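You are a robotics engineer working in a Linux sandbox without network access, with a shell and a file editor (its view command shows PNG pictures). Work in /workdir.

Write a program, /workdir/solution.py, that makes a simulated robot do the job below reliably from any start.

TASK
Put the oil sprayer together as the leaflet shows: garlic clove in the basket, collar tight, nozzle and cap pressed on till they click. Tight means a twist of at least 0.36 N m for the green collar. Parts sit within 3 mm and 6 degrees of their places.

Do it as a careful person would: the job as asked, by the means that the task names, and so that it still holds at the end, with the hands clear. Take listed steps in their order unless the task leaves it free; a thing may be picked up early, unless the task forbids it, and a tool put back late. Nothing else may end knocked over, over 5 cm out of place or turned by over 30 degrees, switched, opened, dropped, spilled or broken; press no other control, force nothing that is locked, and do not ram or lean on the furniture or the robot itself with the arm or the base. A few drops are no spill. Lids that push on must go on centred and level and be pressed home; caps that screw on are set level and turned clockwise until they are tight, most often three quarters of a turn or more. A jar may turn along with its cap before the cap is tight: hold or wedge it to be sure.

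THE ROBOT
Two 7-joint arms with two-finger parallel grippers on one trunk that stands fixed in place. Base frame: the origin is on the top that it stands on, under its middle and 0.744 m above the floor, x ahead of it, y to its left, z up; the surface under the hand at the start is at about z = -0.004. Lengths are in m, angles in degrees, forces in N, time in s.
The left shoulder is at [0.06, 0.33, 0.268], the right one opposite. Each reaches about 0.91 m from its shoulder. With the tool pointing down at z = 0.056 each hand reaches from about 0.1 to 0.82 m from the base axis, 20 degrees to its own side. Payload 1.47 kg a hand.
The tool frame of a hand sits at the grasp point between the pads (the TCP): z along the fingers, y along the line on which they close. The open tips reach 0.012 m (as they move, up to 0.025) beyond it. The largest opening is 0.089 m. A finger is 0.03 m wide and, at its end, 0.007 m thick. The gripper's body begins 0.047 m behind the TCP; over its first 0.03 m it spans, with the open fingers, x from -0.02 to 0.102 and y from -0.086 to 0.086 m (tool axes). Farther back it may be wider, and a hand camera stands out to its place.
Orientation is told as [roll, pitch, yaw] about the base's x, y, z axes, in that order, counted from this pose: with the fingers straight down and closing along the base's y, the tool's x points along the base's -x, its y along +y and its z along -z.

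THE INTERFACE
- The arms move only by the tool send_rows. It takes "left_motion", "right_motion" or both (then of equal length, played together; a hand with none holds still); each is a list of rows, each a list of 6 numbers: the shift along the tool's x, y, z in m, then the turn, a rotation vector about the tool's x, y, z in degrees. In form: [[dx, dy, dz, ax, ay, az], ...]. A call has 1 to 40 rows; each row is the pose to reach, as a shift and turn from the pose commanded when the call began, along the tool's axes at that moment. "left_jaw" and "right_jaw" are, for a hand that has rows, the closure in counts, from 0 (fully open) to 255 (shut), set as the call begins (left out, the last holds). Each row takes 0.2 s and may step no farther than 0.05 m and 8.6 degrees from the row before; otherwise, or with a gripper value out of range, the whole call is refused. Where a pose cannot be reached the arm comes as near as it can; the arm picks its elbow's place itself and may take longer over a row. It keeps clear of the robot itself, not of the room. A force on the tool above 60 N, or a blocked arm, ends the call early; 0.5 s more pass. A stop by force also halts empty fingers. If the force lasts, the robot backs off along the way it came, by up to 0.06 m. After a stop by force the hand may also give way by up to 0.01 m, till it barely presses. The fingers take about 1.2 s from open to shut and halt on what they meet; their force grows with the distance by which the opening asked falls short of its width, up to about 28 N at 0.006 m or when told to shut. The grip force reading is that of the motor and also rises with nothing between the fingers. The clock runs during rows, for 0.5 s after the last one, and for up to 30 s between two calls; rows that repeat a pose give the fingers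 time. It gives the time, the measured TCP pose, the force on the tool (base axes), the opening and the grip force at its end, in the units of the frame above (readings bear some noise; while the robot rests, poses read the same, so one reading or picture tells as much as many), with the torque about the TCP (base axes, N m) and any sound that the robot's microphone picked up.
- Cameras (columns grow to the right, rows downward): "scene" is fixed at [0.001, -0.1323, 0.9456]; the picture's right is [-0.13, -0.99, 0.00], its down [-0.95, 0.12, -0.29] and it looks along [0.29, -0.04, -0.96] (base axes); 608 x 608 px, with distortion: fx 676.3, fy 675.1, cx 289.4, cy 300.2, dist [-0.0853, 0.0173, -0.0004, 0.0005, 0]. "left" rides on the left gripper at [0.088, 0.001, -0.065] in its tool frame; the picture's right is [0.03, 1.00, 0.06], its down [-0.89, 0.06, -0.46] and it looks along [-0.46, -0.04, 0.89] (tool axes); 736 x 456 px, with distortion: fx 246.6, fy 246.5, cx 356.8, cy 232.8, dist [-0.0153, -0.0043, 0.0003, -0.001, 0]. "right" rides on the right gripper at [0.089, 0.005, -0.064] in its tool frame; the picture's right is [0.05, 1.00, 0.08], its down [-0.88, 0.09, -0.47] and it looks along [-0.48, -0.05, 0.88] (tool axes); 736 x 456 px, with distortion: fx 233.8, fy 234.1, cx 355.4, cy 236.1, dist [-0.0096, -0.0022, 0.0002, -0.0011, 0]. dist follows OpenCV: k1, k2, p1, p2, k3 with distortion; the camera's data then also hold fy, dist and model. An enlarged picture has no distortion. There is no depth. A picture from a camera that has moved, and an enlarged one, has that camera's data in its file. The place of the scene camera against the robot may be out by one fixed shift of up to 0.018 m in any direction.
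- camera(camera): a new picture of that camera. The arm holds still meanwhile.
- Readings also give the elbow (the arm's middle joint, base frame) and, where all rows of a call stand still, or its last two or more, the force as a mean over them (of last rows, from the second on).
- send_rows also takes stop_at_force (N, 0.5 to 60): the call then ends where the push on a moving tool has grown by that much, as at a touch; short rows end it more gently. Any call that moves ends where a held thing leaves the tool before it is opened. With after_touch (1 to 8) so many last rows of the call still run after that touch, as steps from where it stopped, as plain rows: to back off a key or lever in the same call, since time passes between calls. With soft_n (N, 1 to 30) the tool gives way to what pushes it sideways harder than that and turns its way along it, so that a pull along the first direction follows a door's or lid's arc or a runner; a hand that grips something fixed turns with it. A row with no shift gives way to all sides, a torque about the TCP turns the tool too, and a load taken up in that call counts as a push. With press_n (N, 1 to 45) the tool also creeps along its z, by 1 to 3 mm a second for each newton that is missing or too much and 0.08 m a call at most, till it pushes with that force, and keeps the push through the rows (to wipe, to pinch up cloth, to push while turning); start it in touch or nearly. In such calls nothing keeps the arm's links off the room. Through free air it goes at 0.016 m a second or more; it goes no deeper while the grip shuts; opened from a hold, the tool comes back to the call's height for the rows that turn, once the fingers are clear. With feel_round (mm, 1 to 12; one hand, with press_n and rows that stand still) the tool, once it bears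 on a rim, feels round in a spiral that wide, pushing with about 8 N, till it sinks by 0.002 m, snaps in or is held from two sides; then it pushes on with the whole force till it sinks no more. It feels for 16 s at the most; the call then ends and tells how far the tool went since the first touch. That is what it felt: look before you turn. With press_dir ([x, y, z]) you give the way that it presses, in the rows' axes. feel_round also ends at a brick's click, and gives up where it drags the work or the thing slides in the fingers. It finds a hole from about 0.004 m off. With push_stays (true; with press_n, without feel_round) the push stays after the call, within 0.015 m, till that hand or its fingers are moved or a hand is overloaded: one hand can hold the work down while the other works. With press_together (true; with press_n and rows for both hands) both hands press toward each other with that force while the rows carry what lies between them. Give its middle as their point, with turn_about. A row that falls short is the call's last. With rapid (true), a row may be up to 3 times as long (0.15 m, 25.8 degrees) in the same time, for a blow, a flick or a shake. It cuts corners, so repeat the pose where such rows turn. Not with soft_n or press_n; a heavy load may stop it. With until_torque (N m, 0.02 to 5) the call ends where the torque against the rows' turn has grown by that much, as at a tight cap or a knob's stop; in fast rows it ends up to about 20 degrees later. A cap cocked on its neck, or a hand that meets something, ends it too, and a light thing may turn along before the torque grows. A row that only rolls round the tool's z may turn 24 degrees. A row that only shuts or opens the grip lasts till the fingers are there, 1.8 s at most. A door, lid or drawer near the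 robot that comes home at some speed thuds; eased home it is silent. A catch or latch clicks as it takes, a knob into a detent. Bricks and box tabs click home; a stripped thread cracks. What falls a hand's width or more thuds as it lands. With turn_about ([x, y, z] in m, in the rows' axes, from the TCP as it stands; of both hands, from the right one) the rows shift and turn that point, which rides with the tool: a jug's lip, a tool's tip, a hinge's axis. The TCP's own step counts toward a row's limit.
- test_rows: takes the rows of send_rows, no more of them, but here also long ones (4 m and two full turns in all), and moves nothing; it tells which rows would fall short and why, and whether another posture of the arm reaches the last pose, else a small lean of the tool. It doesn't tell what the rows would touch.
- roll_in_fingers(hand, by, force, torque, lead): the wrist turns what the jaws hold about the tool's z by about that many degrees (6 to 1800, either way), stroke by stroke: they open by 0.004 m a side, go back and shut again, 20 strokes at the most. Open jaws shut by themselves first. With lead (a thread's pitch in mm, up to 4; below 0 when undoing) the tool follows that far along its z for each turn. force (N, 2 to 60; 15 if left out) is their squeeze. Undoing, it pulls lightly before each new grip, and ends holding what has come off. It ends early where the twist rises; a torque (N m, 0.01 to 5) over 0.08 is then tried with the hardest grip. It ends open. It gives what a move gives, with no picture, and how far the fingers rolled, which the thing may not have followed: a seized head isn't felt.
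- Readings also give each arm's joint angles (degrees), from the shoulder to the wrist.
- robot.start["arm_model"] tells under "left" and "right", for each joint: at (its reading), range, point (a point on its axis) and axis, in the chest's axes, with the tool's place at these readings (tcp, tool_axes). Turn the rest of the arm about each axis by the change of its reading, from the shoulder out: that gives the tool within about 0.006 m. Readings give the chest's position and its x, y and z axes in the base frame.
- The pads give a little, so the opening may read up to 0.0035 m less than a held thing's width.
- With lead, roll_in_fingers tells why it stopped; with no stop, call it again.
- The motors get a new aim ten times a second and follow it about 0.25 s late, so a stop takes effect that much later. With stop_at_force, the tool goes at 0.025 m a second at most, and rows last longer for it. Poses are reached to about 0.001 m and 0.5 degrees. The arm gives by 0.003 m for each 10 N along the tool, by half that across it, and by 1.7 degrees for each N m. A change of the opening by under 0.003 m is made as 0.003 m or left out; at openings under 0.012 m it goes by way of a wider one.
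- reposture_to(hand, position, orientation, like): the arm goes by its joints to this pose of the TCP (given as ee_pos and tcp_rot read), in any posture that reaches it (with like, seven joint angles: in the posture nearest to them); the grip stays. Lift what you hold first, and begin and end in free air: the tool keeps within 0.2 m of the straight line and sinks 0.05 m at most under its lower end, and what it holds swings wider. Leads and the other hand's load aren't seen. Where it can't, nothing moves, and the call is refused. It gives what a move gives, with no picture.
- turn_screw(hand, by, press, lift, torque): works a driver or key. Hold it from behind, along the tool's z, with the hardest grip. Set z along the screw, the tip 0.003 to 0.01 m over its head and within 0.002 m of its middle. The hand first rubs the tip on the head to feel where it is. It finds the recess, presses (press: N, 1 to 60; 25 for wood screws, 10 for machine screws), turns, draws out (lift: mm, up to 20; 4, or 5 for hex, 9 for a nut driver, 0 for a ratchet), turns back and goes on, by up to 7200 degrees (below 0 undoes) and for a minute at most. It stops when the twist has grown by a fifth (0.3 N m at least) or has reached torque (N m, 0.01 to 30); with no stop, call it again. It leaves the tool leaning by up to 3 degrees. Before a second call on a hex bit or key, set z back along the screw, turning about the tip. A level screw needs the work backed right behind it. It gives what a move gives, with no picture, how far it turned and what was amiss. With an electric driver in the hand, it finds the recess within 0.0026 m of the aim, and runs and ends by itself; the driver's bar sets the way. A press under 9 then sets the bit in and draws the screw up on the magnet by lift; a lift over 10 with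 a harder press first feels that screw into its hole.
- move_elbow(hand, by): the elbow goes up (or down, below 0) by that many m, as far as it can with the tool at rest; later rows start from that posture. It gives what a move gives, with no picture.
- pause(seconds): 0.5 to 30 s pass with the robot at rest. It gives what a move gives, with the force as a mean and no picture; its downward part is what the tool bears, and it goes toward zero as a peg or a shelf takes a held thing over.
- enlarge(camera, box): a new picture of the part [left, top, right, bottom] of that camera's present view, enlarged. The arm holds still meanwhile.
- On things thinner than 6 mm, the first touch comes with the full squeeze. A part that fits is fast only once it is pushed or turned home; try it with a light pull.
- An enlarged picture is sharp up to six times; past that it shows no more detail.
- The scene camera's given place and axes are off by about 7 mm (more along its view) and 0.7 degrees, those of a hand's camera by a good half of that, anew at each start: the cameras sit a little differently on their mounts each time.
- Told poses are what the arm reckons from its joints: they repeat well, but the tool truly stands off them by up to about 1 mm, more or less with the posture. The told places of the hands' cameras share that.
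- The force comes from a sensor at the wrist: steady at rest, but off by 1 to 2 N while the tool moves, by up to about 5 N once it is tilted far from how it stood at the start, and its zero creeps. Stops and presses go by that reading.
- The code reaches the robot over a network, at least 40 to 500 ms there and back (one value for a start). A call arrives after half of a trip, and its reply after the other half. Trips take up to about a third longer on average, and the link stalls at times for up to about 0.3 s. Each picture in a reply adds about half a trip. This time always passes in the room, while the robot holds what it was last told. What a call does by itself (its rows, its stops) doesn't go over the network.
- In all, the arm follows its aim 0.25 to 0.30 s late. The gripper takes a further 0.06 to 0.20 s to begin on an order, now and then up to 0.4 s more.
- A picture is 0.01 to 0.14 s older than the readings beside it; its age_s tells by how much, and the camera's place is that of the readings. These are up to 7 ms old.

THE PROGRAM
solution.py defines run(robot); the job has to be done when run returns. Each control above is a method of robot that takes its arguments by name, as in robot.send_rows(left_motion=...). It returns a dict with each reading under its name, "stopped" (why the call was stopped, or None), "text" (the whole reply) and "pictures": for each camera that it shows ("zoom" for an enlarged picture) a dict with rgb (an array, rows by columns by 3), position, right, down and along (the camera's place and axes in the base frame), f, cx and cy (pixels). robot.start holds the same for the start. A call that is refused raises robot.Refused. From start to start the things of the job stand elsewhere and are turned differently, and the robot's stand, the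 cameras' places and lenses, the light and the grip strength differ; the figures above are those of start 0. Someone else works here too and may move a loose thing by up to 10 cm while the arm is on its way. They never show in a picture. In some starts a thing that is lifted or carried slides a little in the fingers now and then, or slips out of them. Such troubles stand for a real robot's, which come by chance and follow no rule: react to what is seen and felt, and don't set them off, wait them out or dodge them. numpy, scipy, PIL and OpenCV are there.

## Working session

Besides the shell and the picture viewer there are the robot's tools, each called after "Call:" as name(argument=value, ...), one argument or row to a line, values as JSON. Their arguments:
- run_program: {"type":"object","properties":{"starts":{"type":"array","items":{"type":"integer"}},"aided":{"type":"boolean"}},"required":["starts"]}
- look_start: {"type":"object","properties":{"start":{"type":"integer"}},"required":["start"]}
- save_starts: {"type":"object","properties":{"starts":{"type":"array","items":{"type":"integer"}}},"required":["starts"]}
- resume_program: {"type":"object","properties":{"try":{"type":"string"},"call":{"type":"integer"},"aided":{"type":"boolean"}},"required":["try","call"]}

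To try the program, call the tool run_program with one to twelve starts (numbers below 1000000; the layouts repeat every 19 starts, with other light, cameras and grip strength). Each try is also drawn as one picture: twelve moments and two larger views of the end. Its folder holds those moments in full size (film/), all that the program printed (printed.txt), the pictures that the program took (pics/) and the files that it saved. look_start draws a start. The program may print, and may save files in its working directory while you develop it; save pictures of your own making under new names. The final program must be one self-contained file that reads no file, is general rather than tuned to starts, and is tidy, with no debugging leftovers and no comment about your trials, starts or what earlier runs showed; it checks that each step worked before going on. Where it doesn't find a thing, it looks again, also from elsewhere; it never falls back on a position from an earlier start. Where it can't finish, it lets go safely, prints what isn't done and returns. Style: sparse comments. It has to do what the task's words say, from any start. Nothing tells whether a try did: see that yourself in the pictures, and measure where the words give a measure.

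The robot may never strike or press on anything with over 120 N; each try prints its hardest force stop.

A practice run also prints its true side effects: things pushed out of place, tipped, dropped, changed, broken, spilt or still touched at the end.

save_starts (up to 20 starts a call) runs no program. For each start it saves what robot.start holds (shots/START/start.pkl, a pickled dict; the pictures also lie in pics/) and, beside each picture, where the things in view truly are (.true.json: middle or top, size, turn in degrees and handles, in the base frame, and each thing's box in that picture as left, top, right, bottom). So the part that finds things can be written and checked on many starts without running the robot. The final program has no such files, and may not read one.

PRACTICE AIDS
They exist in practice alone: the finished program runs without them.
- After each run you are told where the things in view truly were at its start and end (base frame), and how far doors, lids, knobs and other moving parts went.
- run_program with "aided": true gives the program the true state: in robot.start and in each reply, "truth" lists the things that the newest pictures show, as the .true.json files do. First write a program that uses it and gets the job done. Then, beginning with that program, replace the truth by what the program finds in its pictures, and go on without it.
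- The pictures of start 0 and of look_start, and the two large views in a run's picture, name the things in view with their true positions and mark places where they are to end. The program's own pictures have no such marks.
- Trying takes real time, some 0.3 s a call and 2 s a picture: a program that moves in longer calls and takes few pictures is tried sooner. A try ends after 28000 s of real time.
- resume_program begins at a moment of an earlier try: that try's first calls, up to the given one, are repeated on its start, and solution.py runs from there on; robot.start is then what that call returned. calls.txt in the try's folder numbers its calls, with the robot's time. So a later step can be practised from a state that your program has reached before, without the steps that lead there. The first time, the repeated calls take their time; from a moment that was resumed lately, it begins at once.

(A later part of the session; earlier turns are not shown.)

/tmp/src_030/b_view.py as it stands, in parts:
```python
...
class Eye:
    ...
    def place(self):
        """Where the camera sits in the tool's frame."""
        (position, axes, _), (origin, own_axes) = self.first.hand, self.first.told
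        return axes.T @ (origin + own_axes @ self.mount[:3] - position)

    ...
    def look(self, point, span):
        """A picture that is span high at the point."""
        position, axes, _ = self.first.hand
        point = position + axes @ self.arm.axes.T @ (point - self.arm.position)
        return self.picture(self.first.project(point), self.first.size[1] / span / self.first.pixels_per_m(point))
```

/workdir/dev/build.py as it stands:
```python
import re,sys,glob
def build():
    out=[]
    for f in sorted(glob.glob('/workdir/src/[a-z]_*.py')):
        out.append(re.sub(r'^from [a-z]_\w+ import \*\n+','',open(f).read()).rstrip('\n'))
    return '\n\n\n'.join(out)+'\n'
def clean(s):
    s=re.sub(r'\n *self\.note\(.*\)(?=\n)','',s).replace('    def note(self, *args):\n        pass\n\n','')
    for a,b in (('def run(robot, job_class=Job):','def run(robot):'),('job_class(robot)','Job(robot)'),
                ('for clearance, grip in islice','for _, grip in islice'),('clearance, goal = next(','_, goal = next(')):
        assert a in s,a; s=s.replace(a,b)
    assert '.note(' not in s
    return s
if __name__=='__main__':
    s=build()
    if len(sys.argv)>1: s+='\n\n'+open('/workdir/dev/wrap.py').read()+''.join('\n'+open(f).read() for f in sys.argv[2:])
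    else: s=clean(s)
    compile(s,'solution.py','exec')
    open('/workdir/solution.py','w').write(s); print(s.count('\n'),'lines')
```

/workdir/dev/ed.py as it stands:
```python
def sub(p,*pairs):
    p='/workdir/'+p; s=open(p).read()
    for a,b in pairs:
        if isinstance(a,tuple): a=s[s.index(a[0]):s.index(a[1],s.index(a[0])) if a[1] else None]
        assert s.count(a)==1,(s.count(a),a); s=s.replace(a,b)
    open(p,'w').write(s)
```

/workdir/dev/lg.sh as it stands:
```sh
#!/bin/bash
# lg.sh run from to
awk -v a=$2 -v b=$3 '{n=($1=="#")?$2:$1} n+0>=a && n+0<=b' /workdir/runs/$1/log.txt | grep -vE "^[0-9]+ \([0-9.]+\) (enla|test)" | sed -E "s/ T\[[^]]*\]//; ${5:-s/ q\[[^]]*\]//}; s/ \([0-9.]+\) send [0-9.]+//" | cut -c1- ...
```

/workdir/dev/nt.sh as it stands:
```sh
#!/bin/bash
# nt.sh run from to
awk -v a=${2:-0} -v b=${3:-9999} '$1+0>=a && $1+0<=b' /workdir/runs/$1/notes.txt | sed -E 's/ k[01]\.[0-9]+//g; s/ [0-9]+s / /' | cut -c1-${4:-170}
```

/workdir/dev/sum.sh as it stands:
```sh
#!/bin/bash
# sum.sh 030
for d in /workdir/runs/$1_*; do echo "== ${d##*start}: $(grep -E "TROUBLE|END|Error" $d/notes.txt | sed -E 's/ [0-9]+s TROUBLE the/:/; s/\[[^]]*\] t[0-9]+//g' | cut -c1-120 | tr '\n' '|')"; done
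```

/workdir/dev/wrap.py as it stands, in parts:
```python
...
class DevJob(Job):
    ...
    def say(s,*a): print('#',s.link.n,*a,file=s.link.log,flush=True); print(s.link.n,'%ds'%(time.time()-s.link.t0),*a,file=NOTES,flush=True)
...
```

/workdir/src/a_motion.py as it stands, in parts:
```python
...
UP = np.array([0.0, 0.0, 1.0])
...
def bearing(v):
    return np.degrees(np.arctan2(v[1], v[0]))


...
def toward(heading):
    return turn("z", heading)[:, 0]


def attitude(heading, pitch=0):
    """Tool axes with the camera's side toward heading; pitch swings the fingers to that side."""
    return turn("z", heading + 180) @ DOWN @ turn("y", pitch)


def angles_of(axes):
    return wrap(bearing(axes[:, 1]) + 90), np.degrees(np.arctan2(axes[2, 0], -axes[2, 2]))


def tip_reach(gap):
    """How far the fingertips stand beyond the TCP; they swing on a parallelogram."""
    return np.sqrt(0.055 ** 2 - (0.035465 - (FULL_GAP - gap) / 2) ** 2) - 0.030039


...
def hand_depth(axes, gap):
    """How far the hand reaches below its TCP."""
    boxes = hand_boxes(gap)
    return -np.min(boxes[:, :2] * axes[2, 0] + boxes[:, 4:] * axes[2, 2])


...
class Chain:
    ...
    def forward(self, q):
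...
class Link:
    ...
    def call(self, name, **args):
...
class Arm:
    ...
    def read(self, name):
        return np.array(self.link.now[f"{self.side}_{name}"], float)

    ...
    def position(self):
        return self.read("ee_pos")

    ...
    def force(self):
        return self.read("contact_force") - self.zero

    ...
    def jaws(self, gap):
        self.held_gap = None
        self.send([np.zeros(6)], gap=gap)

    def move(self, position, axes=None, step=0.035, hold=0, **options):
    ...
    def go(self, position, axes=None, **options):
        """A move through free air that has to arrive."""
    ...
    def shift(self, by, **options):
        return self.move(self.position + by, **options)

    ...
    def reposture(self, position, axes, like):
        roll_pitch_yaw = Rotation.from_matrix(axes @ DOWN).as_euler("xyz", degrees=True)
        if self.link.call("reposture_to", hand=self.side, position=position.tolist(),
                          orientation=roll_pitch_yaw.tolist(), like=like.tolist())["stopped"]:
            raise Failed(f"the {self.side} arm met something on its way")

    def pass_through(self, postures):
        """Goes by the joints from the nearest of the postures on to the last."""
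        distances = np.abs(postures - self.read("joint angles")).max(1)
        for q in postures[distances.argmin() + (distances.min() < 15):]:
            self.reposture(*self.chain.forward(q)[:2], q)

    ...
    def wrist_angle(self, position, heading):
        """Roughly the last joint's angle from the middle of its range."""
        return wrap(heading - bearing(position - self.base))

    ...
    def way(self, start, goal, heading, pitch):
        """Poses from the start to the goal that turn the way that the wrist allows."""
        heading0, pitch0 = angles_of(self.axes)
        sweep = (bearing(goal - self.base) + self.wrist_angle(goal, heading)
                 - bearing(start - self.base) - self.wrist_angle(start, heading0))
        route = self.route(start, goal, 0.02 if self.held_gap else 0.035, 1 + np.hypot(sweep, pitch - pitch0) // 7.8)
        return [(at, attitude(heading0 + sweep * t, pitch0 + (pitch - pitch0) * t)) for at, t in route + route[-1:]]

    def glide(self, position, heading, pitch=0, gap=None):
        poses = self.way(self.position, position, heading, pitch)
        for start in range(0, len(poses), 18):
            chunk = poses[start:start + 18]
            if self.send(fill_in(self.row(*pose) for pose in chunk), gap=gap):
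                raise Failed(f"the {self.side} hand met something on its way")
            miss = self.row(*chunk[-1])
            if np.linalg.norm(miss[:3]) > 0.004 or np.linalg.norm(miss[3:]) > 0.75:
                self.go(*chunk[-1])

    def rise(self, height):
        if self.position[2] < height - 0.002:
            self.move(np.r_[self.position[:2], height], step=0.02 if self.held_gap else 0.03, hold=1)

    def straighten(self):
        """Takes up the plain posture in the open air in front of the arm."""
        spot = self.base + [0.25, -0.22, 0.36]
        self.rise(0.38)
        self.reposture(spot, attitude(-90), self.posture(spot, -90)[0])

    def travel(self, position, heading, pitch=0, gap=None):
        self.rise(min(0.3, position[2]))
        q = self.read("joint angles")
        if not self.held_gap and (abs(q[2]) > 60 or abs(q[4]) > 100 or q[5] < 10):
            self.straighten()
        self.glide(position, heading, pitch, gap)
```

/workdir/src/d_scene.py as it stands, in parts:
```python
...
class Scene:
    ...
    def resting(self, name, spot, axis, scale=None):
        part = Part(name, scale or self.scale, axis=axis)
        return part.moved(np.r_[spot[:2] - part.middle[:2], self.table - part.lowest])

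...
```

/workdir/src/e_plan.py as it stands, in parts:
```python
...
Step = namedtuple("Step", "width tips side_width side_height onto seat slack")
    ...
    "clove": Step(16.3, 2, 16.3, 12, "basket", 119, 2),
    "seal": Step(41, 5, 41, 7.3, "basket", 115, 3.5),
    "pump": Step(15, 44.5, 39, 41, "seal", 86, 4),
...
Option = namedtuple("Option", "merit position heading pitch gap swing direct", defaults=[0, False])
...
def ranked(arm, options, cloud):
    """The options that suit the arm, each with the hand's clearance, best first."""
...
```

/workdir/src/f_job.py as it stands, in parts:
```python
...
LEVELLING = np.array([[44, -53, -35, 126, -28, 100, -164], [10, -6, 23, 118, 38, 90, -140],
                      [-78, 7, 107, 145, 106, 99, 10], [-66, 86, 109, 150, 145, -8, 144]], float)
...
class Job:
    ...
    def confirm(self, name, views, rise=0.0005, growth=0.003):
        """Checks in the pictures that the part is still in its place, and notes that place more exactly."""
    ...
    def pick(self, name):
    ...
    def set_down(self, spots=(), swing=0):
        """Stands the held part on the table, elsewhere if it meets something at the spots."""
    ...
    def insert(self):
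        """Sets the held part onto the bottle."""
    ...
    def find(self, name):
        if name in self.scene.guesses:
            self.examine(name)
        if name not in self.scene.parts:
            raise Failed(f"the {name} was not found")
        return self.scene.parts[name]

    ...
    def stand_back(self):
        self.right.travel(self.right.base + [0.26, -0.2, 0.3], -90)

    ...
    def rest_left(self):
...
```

```bash
cd /workdir && dev/sum.sh 033 | cut -c1-260; n=$(grep -m1 "STEP tighten" runs/033_start91/notes.txt | cut -d' ' -f1); dev/lg.sh 033_start91 $((n+1)) $((n+16)) 200 's/x//'
```

```text
== 100: 166 569s TROUBLE reposture_to was refused: it found no way there; nothing moved|198 685s TROUBLE reposture_to was refused: it found no way there; nothing moved|231 787s TROUBLE reposture_to was refused: it found no way there; nothing moved|262 893s TRO
== 102: 96: part slipped out of the fingers|198 743s TROUBLE reposture_to was refused: it found no way there; nothing moved|231 843s TROUBLE reposture_to was refused: it found no way there; nothing moved|262 951s TROUBLE reposture_to was refused: it found no w
== 103: 184 585s TROUBLE reposture_to was refused: it found no way there; nothing moved|216 776s TROUBLE reposture_to was refused: it found no way there; nothing moved|249 958s TROUBLE reposture_to was refused: it found no way there; nothing moved|280 1099s TR
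== 104: 165 580s TROUBLE reposture_to was refused: it found no way there; nothing moved|197 695s TROUBLE reposture_to was refused: it found no way there; nothing moved|230 804s TROUBLE reposture_to was refused: it found no way there; nothing moved|261 928s TRO
== 108: 174: collar is no longer where it was|231 948s TROUBLE reposture_to was refused: it found no way there; nothing moved|264 1021s TROUBLE reposture_to was refused: it found no way there; nothing moved|295 1100s TROUBLE reposture_to was refused: it found 
== 114: 106: part slipped out of the fingers|155: right hand fell short of its goal|237: part slipped out of the fingers|282: part slipped out of the fingers|327: part slipped out of the fingers|374: part slipped out of the fingers|377 1365s END bas clo sea BA
== 91: 134 492s TROUBLE reposture_to was refused: it found no way there; nothing moved|166 552s TROUBLE reposture_to was refused: it found no way there; nothing moved|199 652s TROUBLE reposture_to was refused: it found no way there; nothing moved|230 741s TROU
== 92: 131 489s TROUBLE reposture_to was refused: it found no way there; nothing moved|163 566s TROUBLE reposture_to was refused: it found no way there; nothing moved|196 653s TROUBLE reposture_to was refused: it found no way there; nothing moved|227 767s TROU
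== 93: 96: pump is no longer where it was|206 761s TROUBLE reposture_to was refused: it found no way there; nothing moved|239 863s TROUBLE reposture_to was refused: it found no way there; nothing moved|270 973s TROUBLE reposture_to was refused: it found no way
== 97: 132 501s TROUBLE reposture_to was refused: it found no way there; nothing moved|164 563s TROUBLE reposture_to was refused: it found no way there; nothing moved|197 651s TROUBLE reposture_to was refused: it found no way there; nothing moved|228 748s TROU
== 98: 87: part slipped out of the fingers|169: collar is no longer where it was|228 895s TROUBLE reposture_to was refused: it found no way there; nothing moved|259 1009s TROUBLE reposture_to was refused: it found no way there; nothing moved|291 1095s TROUBLE 
== 99: 80: part slipped out of the fingers|124: part slipped out of the fingers|170: fingers missed the seal|216: fingers missed the seal|259: fingers met something beside the seal|302: fingers met something beside the seal|305 1279s END bas clo sea BAD pum BA
132 r [302.9 -406.7 299.8] [-0.1 0.1 160.1] F[0.2 0.3 -0.1] g61.2 q[-11 -45 -4 142 -3 83 6]   collar 304 -407 116 y44.0 t0
133 r [320.5 -530.2 299.2] [0.1 -0.4 90.3] F[0.3 -0.2 0.2] g61.2 q[-33 -29 -4 132 -2 77 54]   collar 304 -407 116 y44.0 t0
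134 (1.8) repo 256.5 l [283.6 2.6 289.8] [-12.2 39.7 10.9] F[-2.3 -2.5 -1.0] g88.9 q[12 -6 21 118 38 90 -140]   collar 304 -407 116 y44.0 t0
# 134 TROUBLE reposture_to was refused: it found no way there; nothing moved
135 (1.5) repo 258.9 l [327.6 422.7 359.7] [0.0 -0.2 0.1] F[0.0 0.0 -0.3] g88.9 q[44 -53 -35 126 -28 100 -164]   collar 304 -407 116 y44.0 t0
136 r [320.6 -529.1 380.4] [0.0 -0.4 90.4] F[0.4 0.0 0.2] g61.2 q[-33 -28 -4 118 -1 90 54]   collar 304 -407 116 y44.0 t0
137 (0.8) repo 261.6 r [310.0 -549.8 359.8] [0.1 -0.4 89.9] F[0.0 0.1 0.5] g61.2 q[-40 -27 -1 121 -0 87 49]   collar 304 -407 116 y44.0 t0
138 r [279.9 -585.9 290.2] [-0.2 0.5 90.0] F[0.6 -0.2 0.4] g88.9 q[-42 -28 -6 133 -3 74 43]   collar 304 -407 116 y44.0 t0
140 r [329.6 -424.5 290.4] [0.1 25.0 90.3] F[0.6 0.0 0.5] g88.9 q[-35 -48 26 147 -5 72 75]   collar 304 -407 116 y44.0 t0
142 r [260.7 -324.9 290.5] [0.0 -0.1 90.0] F[0.2 0.0 0.3] g88.9 q[-25 -61 16 149 14 91 73]   collar 304 -407 116 y44.0 t0
144 r [379.3 -425.4 290.0] [0.1 -0.2 179.8] F[0.5 -0.1 0.5] g88.9 q[-8 -29 -7 133 -4 75 -13]   collar 304 -407 116 y44.0 t0
146 r [279.7 -525.4 289.5] [0.5 25.2 -89.8] F[0.2 0.3 0.3] g88.9 q[16 -41 -54 127 -9 92 -116]   collar 304 -407 116 y44.0 t0
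```

```bash
cd /workdir && cat > dev/x_via.py <<'E'
class DevJob(DevJob):
    def plan(s):
        yield 'via',s.via
    def persist(s,step,*a):
        s.rest_left(); s.right.straighten(); step()
    def result(s): pass
    def via(s):
        L=s.left; s.stand_back(); A,B=LEVELLING[0],LEVELLING[-1]
        def to(q):
            q=np.array(q,float)
            try: L.reposture(*L.chain.forward(q)[:2],q); s.say('ok',q.round(),L.read('joint angles').round(),s.link.now['clock']); return True
            except Failed as e: s.say('NO',q.round(),e); return False
        for V in ([[10,-6,23,118,38,90,-140],[-12,-3,44,125,55,92,-102],[-34,0,65,132,72,94,-65],[-56,4,86,138,89,97,-28],[-78,7,107,145,106,99,10]],
                  [[-16,-7,35,120,101,114,41],[-78,25,108,157,140,93,104]],
                  [[35,-29,-14,119,74,97,20],[-61,12,91,133,74,78,144]],
                  [[-44,-1,103,115,106,35,6]],
                  [[44,-53,-35,126,-28,100,0],[-16,-7,35,120,101,114,41],[-70,25,104,147,135,93,104]]):
            done=[A]
            for q in V+[B]:
                if not to(q): break
                done.append(q)
            s.say('back')
            for q in done[-2::-1]: to(q)
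            s.say('--')
E
python dev/build.py dev dev/x_via.py; dev/nt.sh 033_start99 72 305 130; dev/nt.sh 033_start114 98 240 130
```

```text
1785 lines
74 grip 0.0249 [325.9 -394.6 28.6] h-40 p0 g53 s0 D
75 confirm seal tilt 0.0 (0) err[1.0 0.6 0.4] 0.6886
77 confirm seal tilt 0.0 (0) err[0.9 0.5 0.4] 0.6894
79 carry 0.025 [215.1 -192.4 150.0] h-40 p0 g53 s0
80 TROUBLE the part slipped out of the fingers
110 SURVEY table 0.0002 k 1.019 true 0.0000 1.017 missing [] seal tilt 179.2 (180) err[0.5 0.4 0.6]
110 STEP install seal
116 examine seal tilt 179.9 (180) err[-0.4 -0.1 0.2] 0.5797
118 grip 0.01277 [396.3 -325.3 24.9] h130 p0 g54 s0
119 confirm seal tilt 179.9 (180) err[-0.3 0.1 0.2] 0.6383
121 confirm seal tilt 179.9 (180) err[-0.4 -0.0 0.3] 0.665
123 carry 0.025 [300.1 -419.8 30.7] h70 p-0 g54 s0
124 TROUBLE the part slipped out of the fingers
154 SURVEY table 0.0002 k 1.019 true 0.0000 1.017 missing [] bottle tilt 0.0 (0) err[0.6 0.5 3.3] seal tilt 0.0 (180) err[0.6 0.6 
154 STEP install seal
162 examine seal tilt 179.8 (180) err[-0.6 0.1 0.5] 0.585
165 grip 0.008329 [394.7 -327.8 28.8] h-140 p-30 g54 s96
166 confirm seal tilt 179.8 (180) err[0.6 0.7 0.4] 0.627
168 confirm seal tilt 179.8 (180) err[-0.2 0.8 0.3] 0.6289
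170 TROUBLE the fingers missed the seal
200 SURVEY table 0.0002 k 1.019 true 0.0000 1.017 missing [] seal tilt 179.6 (180) err[-0.4 0.8 0.7]
200 STEP install seal
208 examine seal tilt 179.8 (180) err[-0.0 -1.0 0.3] 0.5765
211 grip 6.785e-05 [407.1 -312.4 29.2] h-65 p31 g54 s0
212 confirm seal tilt 179.8 (180) err[-0.1 0.8 0.3] 0.5959
214 confirm seal tilt 179.8 (180) err[0.1 0.8 0.3] 0.6172
216 TROUBLE the fingers missed the seal
246 SURVEY table 0.0002 k 1.019 true 0.0000 1.017 missing [] seal tilt 179.2 (180) err[0.1 0.8 0.9]
246 STEP install seal
252 examine seal tilt 179.9 (180) err[-0.3 -0.4 0.7] 0.5543
255 grip -0.0022 [415.5 -337.6 28.8] h-120 p-35 g54 s96
256 confirm seal tilt 179.9 (180) err[0.1 0.3 0.6] 0.5944
258 confirm seal tilt 179.9 (180) err[-0.8 0.9 0.6] 0.6123
259 TROUBLE the fingers met something beside the seal
288 SURVEY table 0.0002 k 1.019 true 0.0000 1.017 missing [] bottle tilt 0.0 (0) err[0.5 0.5 3.2] seal tilt 179.3 (180) err[0.1 0.
288 STEP install seal
296 examine seal tilt 180.0 (180) err[-0.3 -0.5 0.8] 0.5611
298 grip -0.0059 [416.7 -332.6 29.1] h120 p-30 g54 s96
299 confirm seal tilt 180.0 (180) err[0.1 -0.3 0.7] 0.5986
301 confirm seal tilt 180.0 (180) err[-1.0 -0.2 0.8] 0.6462
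302 TROUBLE the fingers met something beside the seal
305 END bas[0.0 -1.0 -0.2] t0 clo[2.0 3.0 -2.3] t60 sea[203.0 -142.0 -116.9] t180 BAD pum[183.0 7.0 -87.5] t0 BAD col[-26.0 -69.0 
100 grip 0.025 [253.2 -308.7 25.4] h10 p-10 g52 s0 D
101 confirm seal tilt 0.0 (0) err[-0.7 1.0 1.4] 0.6902
103 confirm seal tilt 0.0 (0) err[-0.0 0.5 1.2] 0.7243
105 carry 0.025 [285.5 -121.2 143.4] h10 p-10 g52 s0
106 TROUBLE the part slipped out of the fingers
136 SURVEY table -0.0035 k 0.996 true -0.0040 1.000 missing [] seal tilt 179.4 (180) err[-0.9 -0.3 1.4]
136 STEP install seal
142 examine seal tilt 179.9 (180) err[0.9 0.0 0.8] 0.5552
145 grip 0.02301 [251.3 -293.8 25.2] h-20 p-30 g53 s96
146 confirm seal tilt 179.9 (180) err[-0.5 1.6 0.7] 0.5703
148 confirm seal tilt 179.9 (180) err[-0.4 1.1 0.5] 0.6562
150 carry 0.02338 [307.6 -441.2 19.8] h60 p66 g52 s0
155 TROUBLE the right hand fell short of its goal
155 carry 0.025 [305.6 -407.5 37.2] h28 p15 g51 s0
159 held seal tilt 135.0 (135) err[-1.8 1.4 2.2] 0.4717 moved[-0.5 0.3 0.2]
196 SURVEY table -0.0035 k 0.996 true -0.0040 1.000 missing [] seal tilt 179.9 (141) err[-3.6 6.0 -7.5]
196 STEP install seal
204 examine seal tilt 179.9 (141) err[2.6 -6.3 -8.5] 0.5737
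206 grip 0.0247 [329.0 -395.7 21.3] h-14 p0 g53 s0
207 confirm seal tilt 179.9 (141) err[5.2 4.9 -8.6] 0.5608
209 confirm seal tilt 179.9 (141) err[5.0 4.3 -8.5] 0.5881
211 carry 0.025 [320.4 -400.1 29.2] h-14 p0 g51 s0
214 held seal tilt 179.0 (179) err[-0.4 0.5 0.6] 0.5362 moved[-0.3 0.0 -3.0]
226 examine seal tilt 179.9 (180) err[0.9 -0.0 0.5] 0.5683
228 grip 0.025 [320.0 -399.1 21.3] h20 p0 g53 s0
229 confirm seal tilt 179.9 (180) err[0.6 1.1 0.4] 0.5969
231 confirm seal tilt 179.9 (180) err[0.1 0.4 0.4] 0.5915
233 carry 0.025 [320.1 -399.9 26.4] h20 p0 g52 s0
236 held seal tilt 176.5 (179) err[-0.3 2.3 17.2] 0.1138 moved[-0.2 -0.0 -7.2]
237 TROUBLE the part slipped out of the fingers
```

Call:
run_program(
  starts=[94],
  aided=true,
)

```text
start 94: the program ran to its end; ended at 78 s after 32 calls; force stops 0; side effects: none; picture: runs/034_start94/film.png
truly, at the start (base frame, m): garlic oil bottle middle [0.404, -0.522, 0.057], turned -87.0 degrees; infuser basket middle [0.452, -0.314, 0.052], turned -39.0 degrees; peeled garlic clove middle [0.499, -0.41, 0.005], turned 120.0 degrees; blue seal middle [0.463, -0.151, 0.004], turned 73.0 degrees; white pump middle [0.475, -0.223, 0.034], turned 97.0 degrees; green collar middle [0.27, -0.485, 0.014], turned 130.0 degrees; green nozzle middle [0.317, -0.429, 0.007], turned 77.0 degrees; steel cap middle [0.271, -0.346, 0.018], turned -90.0 degrees; threaded spindle middle [0.43, -0.053, 0.053], turned 109.0 degrees; spindle holder middle [0.43, -0.053, 0.013], turned -71.0 degrees; pasta press leaflet middle [0.569, 0.158, 0.123], turned -84.0 degrees; red hand grip middle [0.401, 0.057, 0.006], turned -62.0 degrees; black thumb nut middle [0.324, -0.013, 0.007], turned 73.0 degrees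; bronze press head middle [0.287, 0.04, 0.012], turned 96.0 degrees; pump holder middle [0.378, -0.18, 0.009], turned -71.0 degrees; bronze washer middle [0.287, -0.058, 0.001], turned -74.0 degrees
truly, at the end (base frame, m): garlic oil bottle middle [0.404, -0.522, 0.057], turned -87.0 degrees; infuser basket middle [0.452, -0.314, 0.052], turned -39.0 degrees; peeled garlic clove middle [0.499, -0.41, 0.005], turned 120.0 degrees; blue seal middle [0.463, -0.151, 0.004], turned 73.0 degrees; white pump middle [0.475, -0.223, 0.034], turned 97.0 degrees; green collar middle [0.27, -0.485, 0.014], turned 130.0 degrees; green nozzle middle [0.317, -0.429, 0.007], turned 77.0 degrees; steel cap middle [0.271, -0.346, 0.018], turned -90.0 degrees; white piston middle [0.234, 0.396, 0.013], turned -44.0 degrees; fettuccine die middle [0.282, 0.335, 0.006], turned -43.0 degrees; pasta press stand middle [0.333, 0.162, 0.042], turned -46.0 degrees; oil sprayer leaflet middle [0.619, -0.289, 0.123], turned -84.0 degrees; gas ring leaflet middle [0.648, -0.742, 0.123], turned -75.0 degrees
```

```bash
cd /workdir && sed -E 's/ +/ /g; s/\. / /g; s/reposture_to was refused://' runs/034_start94/notes.txt | cut -c1-130; dev/lg.sh 033_start99 78 80 150; dev/lg.sh 033_start99 122 124 150; dev/lg.sh 033_start114 104 106 150; dev/lg.sh 033_start114 149 155 230 's/x//'; dev/lg.sh 033_start114 232 237 150
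```

```text
6 7s ok [ 10 -6 23 118 38 90 -140.] [ 12 -6 21 118 38 90 -140.] 10.9
7 8s ok [ -12 -3 44 125 55 92 -102.] [ -5 -2 37 125 55 92 -102.] 12.5
8 9s ok [-34 0 65 132 72 94 -65.] [ -5 0 36 132 72 94 -65.] 14.1
9 10s ok [-56 4 86 138 89 97 -28.] [-54 3 83 138 89 98 -28.] 16.0
10 11s ok [-78 7 107 145 106 99 10.] [-73 10 102 145 104 96 9.] 17.6
11 14s ok [-66 86 109 150 145 -8 144.] [-66 86 108 150 149 -8 139.] 21.0
11 14s back
12 16s ok [-78 7 107 145 106 99 10.] [-72 10 102 145 105 96 9.] 24.5
13 17s ok [-56 4 86 138 89 97 -28.] [-55 3 85 138 90 98 -28.] 26.1
14 18s ok [-34 0 65 132 72 94 -65.] [-35 0 66 132 72 94 -65.] 27.6
15 19s ok [ -12 -3 44 125 55 92 -102.] [ -15 -3 47 125 55 92 -102.] 29.2
16 20s ok [ 10 -6 23 118 38 90 -140.] [ 7 -6 26 118 38 90 -140.] 30.8
17 22s ok [ 44 -53 -35 126 -28 100 -164.] [ 44 -53 -35 126 -28 100 -164.] 33.0
17 22s --
17 22s NO [-16 -7 35 120 101 114 41.]  it found no way there; nothing moved
17 22s back
17 22s --
18 24s ok [ 35 -29 -14 119 74 97 20.] [ 35 -29 -14 119 74 97 20.] 37.5
19 27s ok [-61 12 91 133 74 78 144.] [-60 12 90 133 74 78 144.] 40.8
20 28s ok [-66 86 109 150 145 -8 144.] [-66 86 109 150 146 -8 143.] 43.3
20 28s back
21 30s ok [-61 12 91 133 74 78 144.] [-61 12 91 133 74 78 144.] 45.9
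22 32s ok [ 35 -29 -14 119 74 97 20.] [ 34 -29 -14 119 74 97 20.] 49.1
23 35s ok [ 44 -53 -35 126 -28 100 -164.] [ 44 -53 -35 126 -28 100 -164.] 53.6
23 35s --
24 38s ok [-44 -1 103 115 106 35 6.] [-40 -2 99 115 106 36 7.] 57.8
25 40s ok [-66 86 109 150 145 -8 144.] [-66 86 106 149 156 -8 131.] 61.3
25 40s back
26 42s ok [-44 -1 103 115 106 35 6.] [-40 -2 98 115 106 35 6.] 64.7
27 45s ok [ 44 -53 -35 126 -28 100 -164.] [ 44 -53 -35 126 -28 100 -164.] 68.9
27 45s --
28 48s ok [ 44 -53 -35 126 -28 100 0.] [ 41 -51 -34 126 -26 99 -2.] 72.9
28 48s NO [-16 -7 35 120 101 114 41.]  it found no way there; nothing moved
28 48s back
29 50s ok [ 44 -53 -35 126 -28 100 -164.] [ 44 -53 -35 126 -28 100 -164.] 77.0
29 50s --
78 r [327.0 -394.1 28.7] [0.1 0.1 139.9] F[0.3 0.2 0.2] g53.6   seal 325 -394 5 y177.0 t0
79 r [327.0 -394.1 28.4] [0.1 0.1 139.8] F[0.5 0.0 0.1] g41.3   seal 326 -394 6 y178.0 t0
# 79 carry 0.025 [215.1 -192.4 150.0] h-40 p0 g53 s0
80 r [326.0 -393.7 177.7] [0.1 0.1 139.8] F[0.4 0.0 -0.2] g20.8 row 9: the held thing left the tool {'heard': 'thud'} seal 351 -360 16 y-127.0 t37
# 80 TROUBLE the part slipped out of the fingers
122 r [396.3 -324.9 24.8] [-0.2 -0.3 -50.0] F[0.5 0.0 0.1] g54.0   seal 396 -325 5 y132.0 t180
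123 r [396.4 -325.0 26.1] [-0.2 -0.3 -50.0] F[-1.2 -0.3 4.1] g41.5   seal 396 -325 6 y132.0 t180
# 123 carry 0.025 [300.1 -419.8 30.7] h70 p-0 g54 s0
124 r [396.9 -325.1 49.9] [-0.4 -0.1 -49.9] F[0.2 0.0 -0.3] g1.9 row 3: the held thing left the tool  seal 396 -326 5 y134.0 t180
# 124 TROUBLE the part slipped out of the fingers
104 r [254.1 -309.1 25.0] [0.2 -9.7 -169.7] F[-0.1 0.3 0.3] g52.8   seal 250 -310 1 y-92.0 t0
105 r [254.3 -309.0 25.1] [0.2 -9.6 -169.7] F[-0.1 0.4 0.4] g39.6   seal 250 -310 1 y-92.0 t0
# 105 carry 0.025 [285.5 -121.2 143.4] h10 p-10 g52 s0
106 r [254.2 -308.8 148.4] [0.2 -9.5 -169.6] F[-0.1 0.3 0.1] g0.0 row 7: the held thing left the tool  seal 251 -295 7 y88.0 t160
# 106 TROUBLE the part slipped out of the fingers
149 r [252.2 -292.7 25.7] [-0.2 -30.4 159.8] F[0.2 0.9 0.5] g52.8 q[30 -3 -29 160 12 52 11]   seal 250 -294 1 y87.0 t180
150 r [252.0 -292.8 26.0] [-0.2 -30.4 159.8] F[-0.1 0.5 2.1] g39.6 q[30 -3 -29 160 12 52 11]   seal 250 -293 1 y88.0 t179
# 150 carry 0.02338 [307.6 -441.2 19.8] h60 p66 g52 s0
151 r [251.8 -293.4 60.5] [-0.1 -30.4 159.8] F[0.5 0.4 0.2] g39.2 q[28 -11 -29 159 6 59 17]   seal 250 -293 35 y88.0 t179
152 r [291.2 -360.3 60.5] [-0.1 15.2 -162.4] F[0.3 0.2 -0.6] g39.2 q[25 -68 -75 181 -78 53 10]  {'right hand out of reach, approached as far as the arm can': "row 11 (row 11: the arm would meet the robot's body; short by 0.009 m a
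153 r [291.3 -360.6 60.5] [-0.1 15.1 -162.5] F[0.4 0.2 -0.3] g39.2 q[25 -68 -75 181 -78 53 10]  {'right hand out of reach, approached as far as the arm can': "row 1 (row 1: the arm would meet the robot's body; short by 0.009 m and
154 r [291.3 -360.5 60.5] [-0.1 15.1 -162.4] F[0.5 0.2 -0.4] g39.2 q[25 -68 -75 181 -78 53 10]  {'right hand out of reach, approached as far as the arm can': "row 1 (row 1: the arm would meet the robot's body; short by 0.009 m and
155 r [291.3 -360.5 60.5] [-0.1 15.1 -162.4] F[0.4 0.2 -0.5] g39.2 q[25 -68 -75 181 -78 53 10]  {'right hand out of reach, approached as far as the arm can': "row 1 (row 1: the arm would meet the robot's body; short by 0.009 m and
# 155 TROUBLE the right hand fell short of its goal
# 155 carry 0.025 [305.6 -407.5 37.2] h28 p15 g51 s0
232 r [320.5 -399.7 20.9] [0.2 0.1 -160.4] F[0.0 0.1 0.0] g52.8   seal 320 -400 1 y129.0 t180
233 r [320.3 -400.0 21.8] [0.2 0.1 -160.3] F[-0.7 -0.6 2.1] g39.6   seal 321 -400 2 y128.0 t178
# 233 carry 0.025 [320.1 -399.9 26.4] h20 p0 g52 s0
234 r [321.5 -399.8 26.3] [0.2 0.2 -160.3] F[0.5 1.2 3.6] g31.6 row 2: the force on the tool passed its limit at 60 N (the readings are from after the
235 r [319.2 -400.1 45.7] [0.2 0.2 -160.4] F[0.1 0.2 0.0] g18.0   seal 321 -403 10 y125.0 t160
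# 236 held seal k0.994 tilt 176.5 (179) err[-0.3 2.3 17.2] 0.1138 moved[-0.2 -0.0 -7.2]
237 r [318.7 -399.7 44.5] [0.2 0.1 -160.4] F[0.0 0.2 0.0] g0.0 row 1: the held thing left the tool  seal 320 -402 1 y121.0 t179
# 237 TROUBLE the part slipped out of the fingers
```

```bash
cd /workdir && cat > /tmp/sl.py <<'E'
import re,glob,numpy as np
for d in sorted(glob.glob('runs/02[5-9]_*')+glob.glob('runs/03[023]_*')):
    try: L=open(d+'/notes.txt').read().split('\n')
    except: continue
    o=[];part=''
    for l in L:
        m=re.search(r'confirm (\w+)',l)
        if m and 'grip' in prev: part=m[1]
        m=re.search(r'held (\w+) .*tilt (\S+).* moved\[(.*)\]',l)
        if m:
            v=np.array(m[3].split(),float)
            if abs(v[2])>1.6 or np.hypot(*v[:2])>2.5 or float(m[2])>4: o.append('%s t%s %s'%(m[1],m[2],v))
        if 'slipped' in l:
            n=l.split()[0]; g=[x for x in open(d+'/log.txt') if x.startswith(n+' ')][0]
            o.append('SLIP %s z%s %s'%(part,re.search(r'\[\S+ \S+ (\S+)\]',g)[1],(re.search(r'row \d+',g) or [''])[0]))
        prev=l
    if o: print(d[5:],'; '.join(o)[:230])
E
python /tmp/sl.py; ls -d runs/02[5-9]_* runs/03[023]_* | wc -l
```

```text
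025_start38 SLIP clove z144.5 row 3; nozzle t7.4 [0.8 0.1 0.4]; nozzle t7.2 [ 0.9 -0.3  0.7]; nozzle t4.5 [0.2 0.4 0.4]; nozzle t4.6 [ 0.7 -0.2  0.6]; nozzle t6.8 [0.9 0.1 0.8]; nozzle t4.4 [0.3 0.  0.2]
025_start39 SLIP basket z215.7 row 6
025_start41 SLIP clove z136.7 row 3
025_start42 seal t0.4 [0.1 0.3 3. ]; seal t12.5 [-0.3 -0.   2.8]; collar t1.1 [1.1 0.1 3.3]
025_start44 SLIP seal z141.4 row 7; nozzle t4.8 [ 0.2 -0.1  0.2]; nozzle t4.7 [0.2 0.4 1. ]
025_start45 SLIP basket z201.4 row 5
025_start47 nozzle t4.4 [0.6 0.1 0.4]; nozzle t4.6 [ 0.4 -0.2  0.7]; nozzle t4.8 [ 0.7 -0.1  0. ]; nozzle t4.1 [ 0.4 -0.1 -0.3]
025_start5 seal t4.9 [ 0.2 -0.5  1.6]
025_start50 seal t4.7 [0.3 0.9 3.7]; collar t0.4 [0.7 0.3 6.4]
027_start55 SLIP seal z93.6 row 4
029_start52 collar t89.9 [ 0.1  0.2 -0.3]; collar t90.7 [ 0.   0.2 -0. ]; collar t90.8 [-0.1  0.1  0.3]; collar t90.6 [ 0.1  0.2 -0. ]; collar t90.8 [ 0.1  0.3 -0.3]; collar t90.7 [-0.1  0.5 -0. ]; collar t91.0 [ 0.1  0.4 -0.2]; collar t92.9 
029_start55 bottle t90.0 [-0.5 -0.1 -1.2]
029_start59 seal t178.6 [-0.3  0.2 -1.3]; seal t178.0 [-0.4  0.3 -0.8]; seal t178.0 [-0.4  0.6 -0.9]; seal t178.1 [-0.4  0.3 -0.8]; seal t177.9 [-0.4  0.4 -1.1]; seal t178.1 [-0.4  0.5 -1.4]; seal t178.1 [-0.4  0.6 -0.8]; seal t177.7 [-0.5  0
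029_start61 basket t95.9 [-0.3 -0.3 -1.3]; basket t89.2 [0.3 0.1 2.4]; basket t89.1 [0.5 0.3 2.6]; basket t89.5 [ 0.4 -0.1  2.2]; basket t88.6 [0.  0.  0.7]; basket t87.7 [ 0.1 -0.2  1.2]; basket t87.8 [ 0.1 -0.2  1.2]; basket t88.2 [0.  0.1 
029_start62 collar t90.0 [-0.8  0.   0.3]; cap t90.9 [-0.9  1.5 -8. ]; SLIP cap z66.7 row 2; cap t89.9 [-0.2 -0.2  0.5]; cap t89.9 [-0.5  0.1  0.3]; cap t89.8 [-0.4  0.1 -0.1]; cap t89.9 [-0.4 -0.   0.1]; cap t89.8 [-0.1 -0.1  0.1]; cap t90.3
029_start63 seal t178.6 [-0.3  0.3  0.6]; SLIP seal z42.1 row 3; SLIP seal z41.5 row 3; seal t178.3 [-0.3  0.2 -1.1]; seal t178.3 [-0.3  0.4 -0.7]; seal t178.9 [-0.2  0.5 -1.4]; seal t178.6 [-0.3  0.1  0.1]; SLIP seal z43.0 row 3
030_start74 seal t3.5 [0.1 0.2 2.9]
030_start75 SLIP clove z62.7 row 2
030_start77 seal t1.1 [-0.3  0.2  3. ]
030_start81 SLIP cap z227.2 row 11
032_start82 seal t0.8 [-0.1  0.   2.3]; cap t0.6 [-1.6 -0.3 -4.4]; cap t4.4 [2.1 0.  0.5]
032_start85 SLIP bottle z156.9 row 4
033_start102 SLIP clove z141.3 row 3
033_start104 bottle t0.5 [ 0.5  0.1 -6.7]
033_start114 SLIP seal z148.4 row 7; seal t135.0 [-0.5  0.3  0.2]; seal t179.0 [-0.3  0.  -3. ]; seal t176.5 [-0.2 -0.  -7.2]; SLIP seal z44.5 row 1; SLIP seal z60.2 row 3; SLIP seal z59.6 row 3; SLIP seal z47.3 row 3
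033_start92 seal t0.9 [0.  0.4 4.2]
033_start93 pump t0.5 [ 0.1 -0.1 -4.6]
033_start98 SLIP clove z136.1 row 3; seal t0.5 [-0.  -0.3  5.4]
033_start99 SLIP seal z177.7 row 9; SLIP seal z49.9 row 3
68
```

```bash
cd /workdir && dev/lg.sh 033_start102 93 96 170; dev/lg.sh 033_start98 84 87 170; n=$(grep -m1 slipped runs/030_start75/notes.txt | cut -d' ' -f1); dev/lg.sh 030_start75 $((n-3)) $n 170; for d in runs/03[23]_*; do awk '/STEP install clove/{f=1} f&&/carry/{print p; getline; print; exit} {p=$0}' $d/log.txt | sed -E 's/.* r \[\S+ \S+ (\S+)\].* (g[0-9.]+) .*clove \S+ \S+ (\S+) \S+ (t[0-9]+)/\1 \2 \3 \4/' | tr '\n' '|'; done | fold -w 200
```

```text
# 93 confirm basket k1.002 tilt 0.0 (0) err[0.5 -0.3 0.9] 0.612
94 r [227.6 -157.7 150.3] [0.1 17.0 10.6] F[-0.7 0.4 0.7] g16.4   clove 221 -159 127 y2.0 t1
95 r [227.7 -157.7 150.3] [0.1 17.0 10.6] F[-0.7 0.4 0.8] g16.4   clove 221 -159 127 y2.0 t1
96 r [229.0 -157.0 141.3] [0.1 17.0 10.6] F[-0.6 0.2 1.9] g0.0 row 3: the held thing left the tool {'heard': 'thud'} clove 222 -155 17 y4.0 t180
# 96 TROUBLE the part slipped out of the fingers
84 r [214.2 -176.6 162.3] [0.2 -10.1 175.2] F[-0.4 0.0 -0.5] g17.1   clove 210 -177 140 y-24.0 t1
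# 85 confirm basket k0.932 tilt 0.0 (0) err[0.6 0.2 0.1] 0.4625
86 r [244.8 -179.2 144.4] [0.2 -10.0 175.1] F[-0.4 0.0 -0.3] g17.1   clove 241 -180 122 y-24.0 t1
87 r [245.1 -178.6 136.1] [0.2 -10.1 175.2] F[-0.1 -0.3 0.6] g0.0 row 3: touch {'heard': 'thud'} clove 237 -182 20 y-51.0 t60
# 87 TROUBLE the part slipped out of the fingers
# 75 confirm clove k0.996 tilt 90.0 (0) err[0.7 1.1 1.8] 0.3952
76 r [494.5 -402.1 29.0] [-0.1 23.9 126.6] F[0.0 0.5 1.4] g28.0   clove 499 -410 5 y120.0 t0
77 r [494.3 -402.2 29.3] [-0.1 23.9 126.6] F[-0.5 0.5 3.0] g15.3   clove 500 -409 6 y117.0 t4
# 77 carry 0.025 [353.6 -355.9 151.7] h-23 p24 s0
78 r [494.2 -401.9 62.7] [-0.1 23.8 126.6] F[-0.2 0.4 1.2] g0.0 row 2: the held thing left the tool  clove 511 -416 5 y174.0 t0
# 78 TROUBLE the part slipped out of the fingers
18.2 g16.0 -1 t0|165.0 g16.0 145 t0|19.7 g18.4 -1 t0|166.1 g18.4 146 t0|29.7 g16.1 7 t20|183.2 g16.1 161 t21|20.2 g18.4 0 t0|163.7 g18.4 144 t0|22.4 g23.2 3 t0|107.0 g23.2 87 t0|26.7 g15.6 3 t2|167.7 
g15.6 144 t2|26.0 g18.4 6 t0|176.1 g18.4 156 t0|17.2 g17.9 -1 t0|167.3 g17.9 149 t0|23.9 g24.8 4 t0|49.1 g24.8 30 t0|25.4 g18.2 5 t0|170.9 g18.2 151 t0|23.5 g16.5 3 t0|169.8 g16.5 149 t0|23.4 g16.0 3 
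t0|163.7 g16.0 143 t0|21.5 g19.6 2 t0|172.6 g19.6 153 t0|21.9 g16.4 -1 t0|169.5 g16.4 147 t1|28.1 g20.0 6 t0|182.4 g20.0 160 t0|21.3 g18.2 0 t0|164.3 g18.2 143 t0|19.2 g17.6 -1 t0|168.9 g17.2 149 t0|2
4.0 g16.4 3 t0|169.4 g16.4 149 t0|18.9 g17.1 -2 t0|157.9 g17.1 137 t0|27.3 g17.3 6 t0|174.9 g17.3 154 t0|25.6 g18.7 5 t0|171.6 g18.7 151 t0|27.1 g16.0 4 t0|169.7 g16.0 147 t0|25.7 g17.1 3 t1|163.9 g17
.1 141 t1|26.8 g18.4 7 t0|176.1 g18.4 156 t0|
```

```bash
cd /workdir && cat > /tmp/e1.py <<'E'
import sys; sys.path.insert(0,'/workdir/dev')
from ed import sub
sub('src/a_motion.py',
('''        """Goes by the joints from the nearest of the postures on to the last."""
''','''        """Goes by the joints, in short steps, from the nearest of the postures on to the last."""
        postures = np.vstack([postures[:1]] + [np.linspace(a, b, int(np.abs(b - a).max() / 45) + 2)[1:]
                                               for a, b in zip(postures, postures[1:])])
'''),
(('''        """Poses from the start to the goal''','    def glide('),'''        """Poses from the start to the goal that turn the way that the wrist allows, and pitch far only in place."""
        heading0, pitch0 = angles_of(self.axes)
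        sweep = (bearing(goal - self.base) + self.wrist_angle(goal, heading)
                 - bearing(start - self.base) - self.wrist_angle(start, heading0))
        early, late = (angle if angle < 35 else 0 for angle in (pitch0, pitch))
        route = self.route(start, goal, 0.02 if self.held_gap else 0.035, 1 + np.hypot(sweep, late - early) // 7.8)
        return ([(start, attitude(heading0, angle)) for angle in np.arange(pitch0, early, -7.5)]
                + [(at, attitude(heading0 + sweep * t, early + (late - early) * t)) for at, t in route]
                + [(goal, attitude(heading, angle)) for angle in np.r_[late:pitch:7.5, pitch]])

'''))
sub('src/e_plan.py',('"seal": Step(41, 5,','"seal": Step(41, 2,'))
E
python /tmp/e1.py; cat > dev/x_seal.py <<'E'
class DevJob(DevJob):
    def plan(s):
        yield 'x',s.trial
    def result(s): pass
    def true(s):
        s.link.call('camera',camera='right'); t=s.link.truth['seal']; return np.array(t['centre']),t['tilt']
    def trial(s):
        arm,sc=s.right,s.scene; s.link.watch='seal'
        for _ in range(3):
            global top_grips
            keep=top_grips; top_grips=lambda p:(g for g in keep(p) if g.pitch==-31)
            try: s.find('seal'); s.pick('seal')
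            finally: top_grips=keep
            s.set_down(swing=106); c,t=s.true(); s.say('flipped',t)
            if t>170: break
        cloud=sc.cloud(['seal'])
        for what,pitch,across in [(w,p,a) for p,a in ((0,0),(-12,0),(-12,7),(-22,7),(-22,11),(-22,13.5),(-32,12)) for w in (41,27)]:
            c,t=s.true()
            if t<170: s.say('not flat',t); return
            w=what*.001*sc.scale
            opts=[Option(0,np.r_[c[:2],sc.table+.027],h,pitch,w+.012) for h in range(0,360,20)]
            h=next(ranked(arm,opts,cloud))[1].heading; A=attitude(h,pitch)
            arm.travel(np.r_[c[:2],sc.table+.07],h,pitch,w+.012)
            sc.parts['seal']=sc.resting('seal',c,-UP); p=s.confirm('seal',[s.eye.look(c,.07)])
            floor=sc.table+(0 if what==41 else .005*sc.scale)
            pos=np.r_[p.middle[:2],floor+.003]-A@[across*.001,0,tip_reach(w)-.002]; pos[2]=floor+hand_depth(A,w)
            arm.go(pos+.012*UP,A); arm.go(pos+.003*UP,A); arm.jaws(w+.005)
            arm.shift(-.007*UP,step=.0015,stop_at_force=3); z,f=arm.position[2]-pos[2],arm.force[2]
            arm.jaws(0); g=arm.held_gap=arm.gap; low=arm.position; f2=arm.force[2]; res='HELD'
            try:
                arm.rise(low[2]+.012); arm.go(low+.012*UP+.02*toward(h+90),step=.02); arm.go(low+.012*UP,step=.02); arm.link.call('pause',seconds=4); c,t=s.true()
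                res+=' tilt %s dz %.1f'%(t,(c[2]-p.middle[2]-.012)*1e3)
                arm.move(low,step=.005,stop_at_force=4)
            except Lost: res='lost'
            s.say('TRY',what,pitch,across,'z %.1f F %.1f %.1f gap %.1f'%(z*1e3,f,f2,(g-w)*1e3),res)
            arm.jaws(w+.012); arm.rise(sc.table+.07)
TRIES=1
E
python dev/build.py dev dev/x_seal.py
```

```text
1803 lines
```

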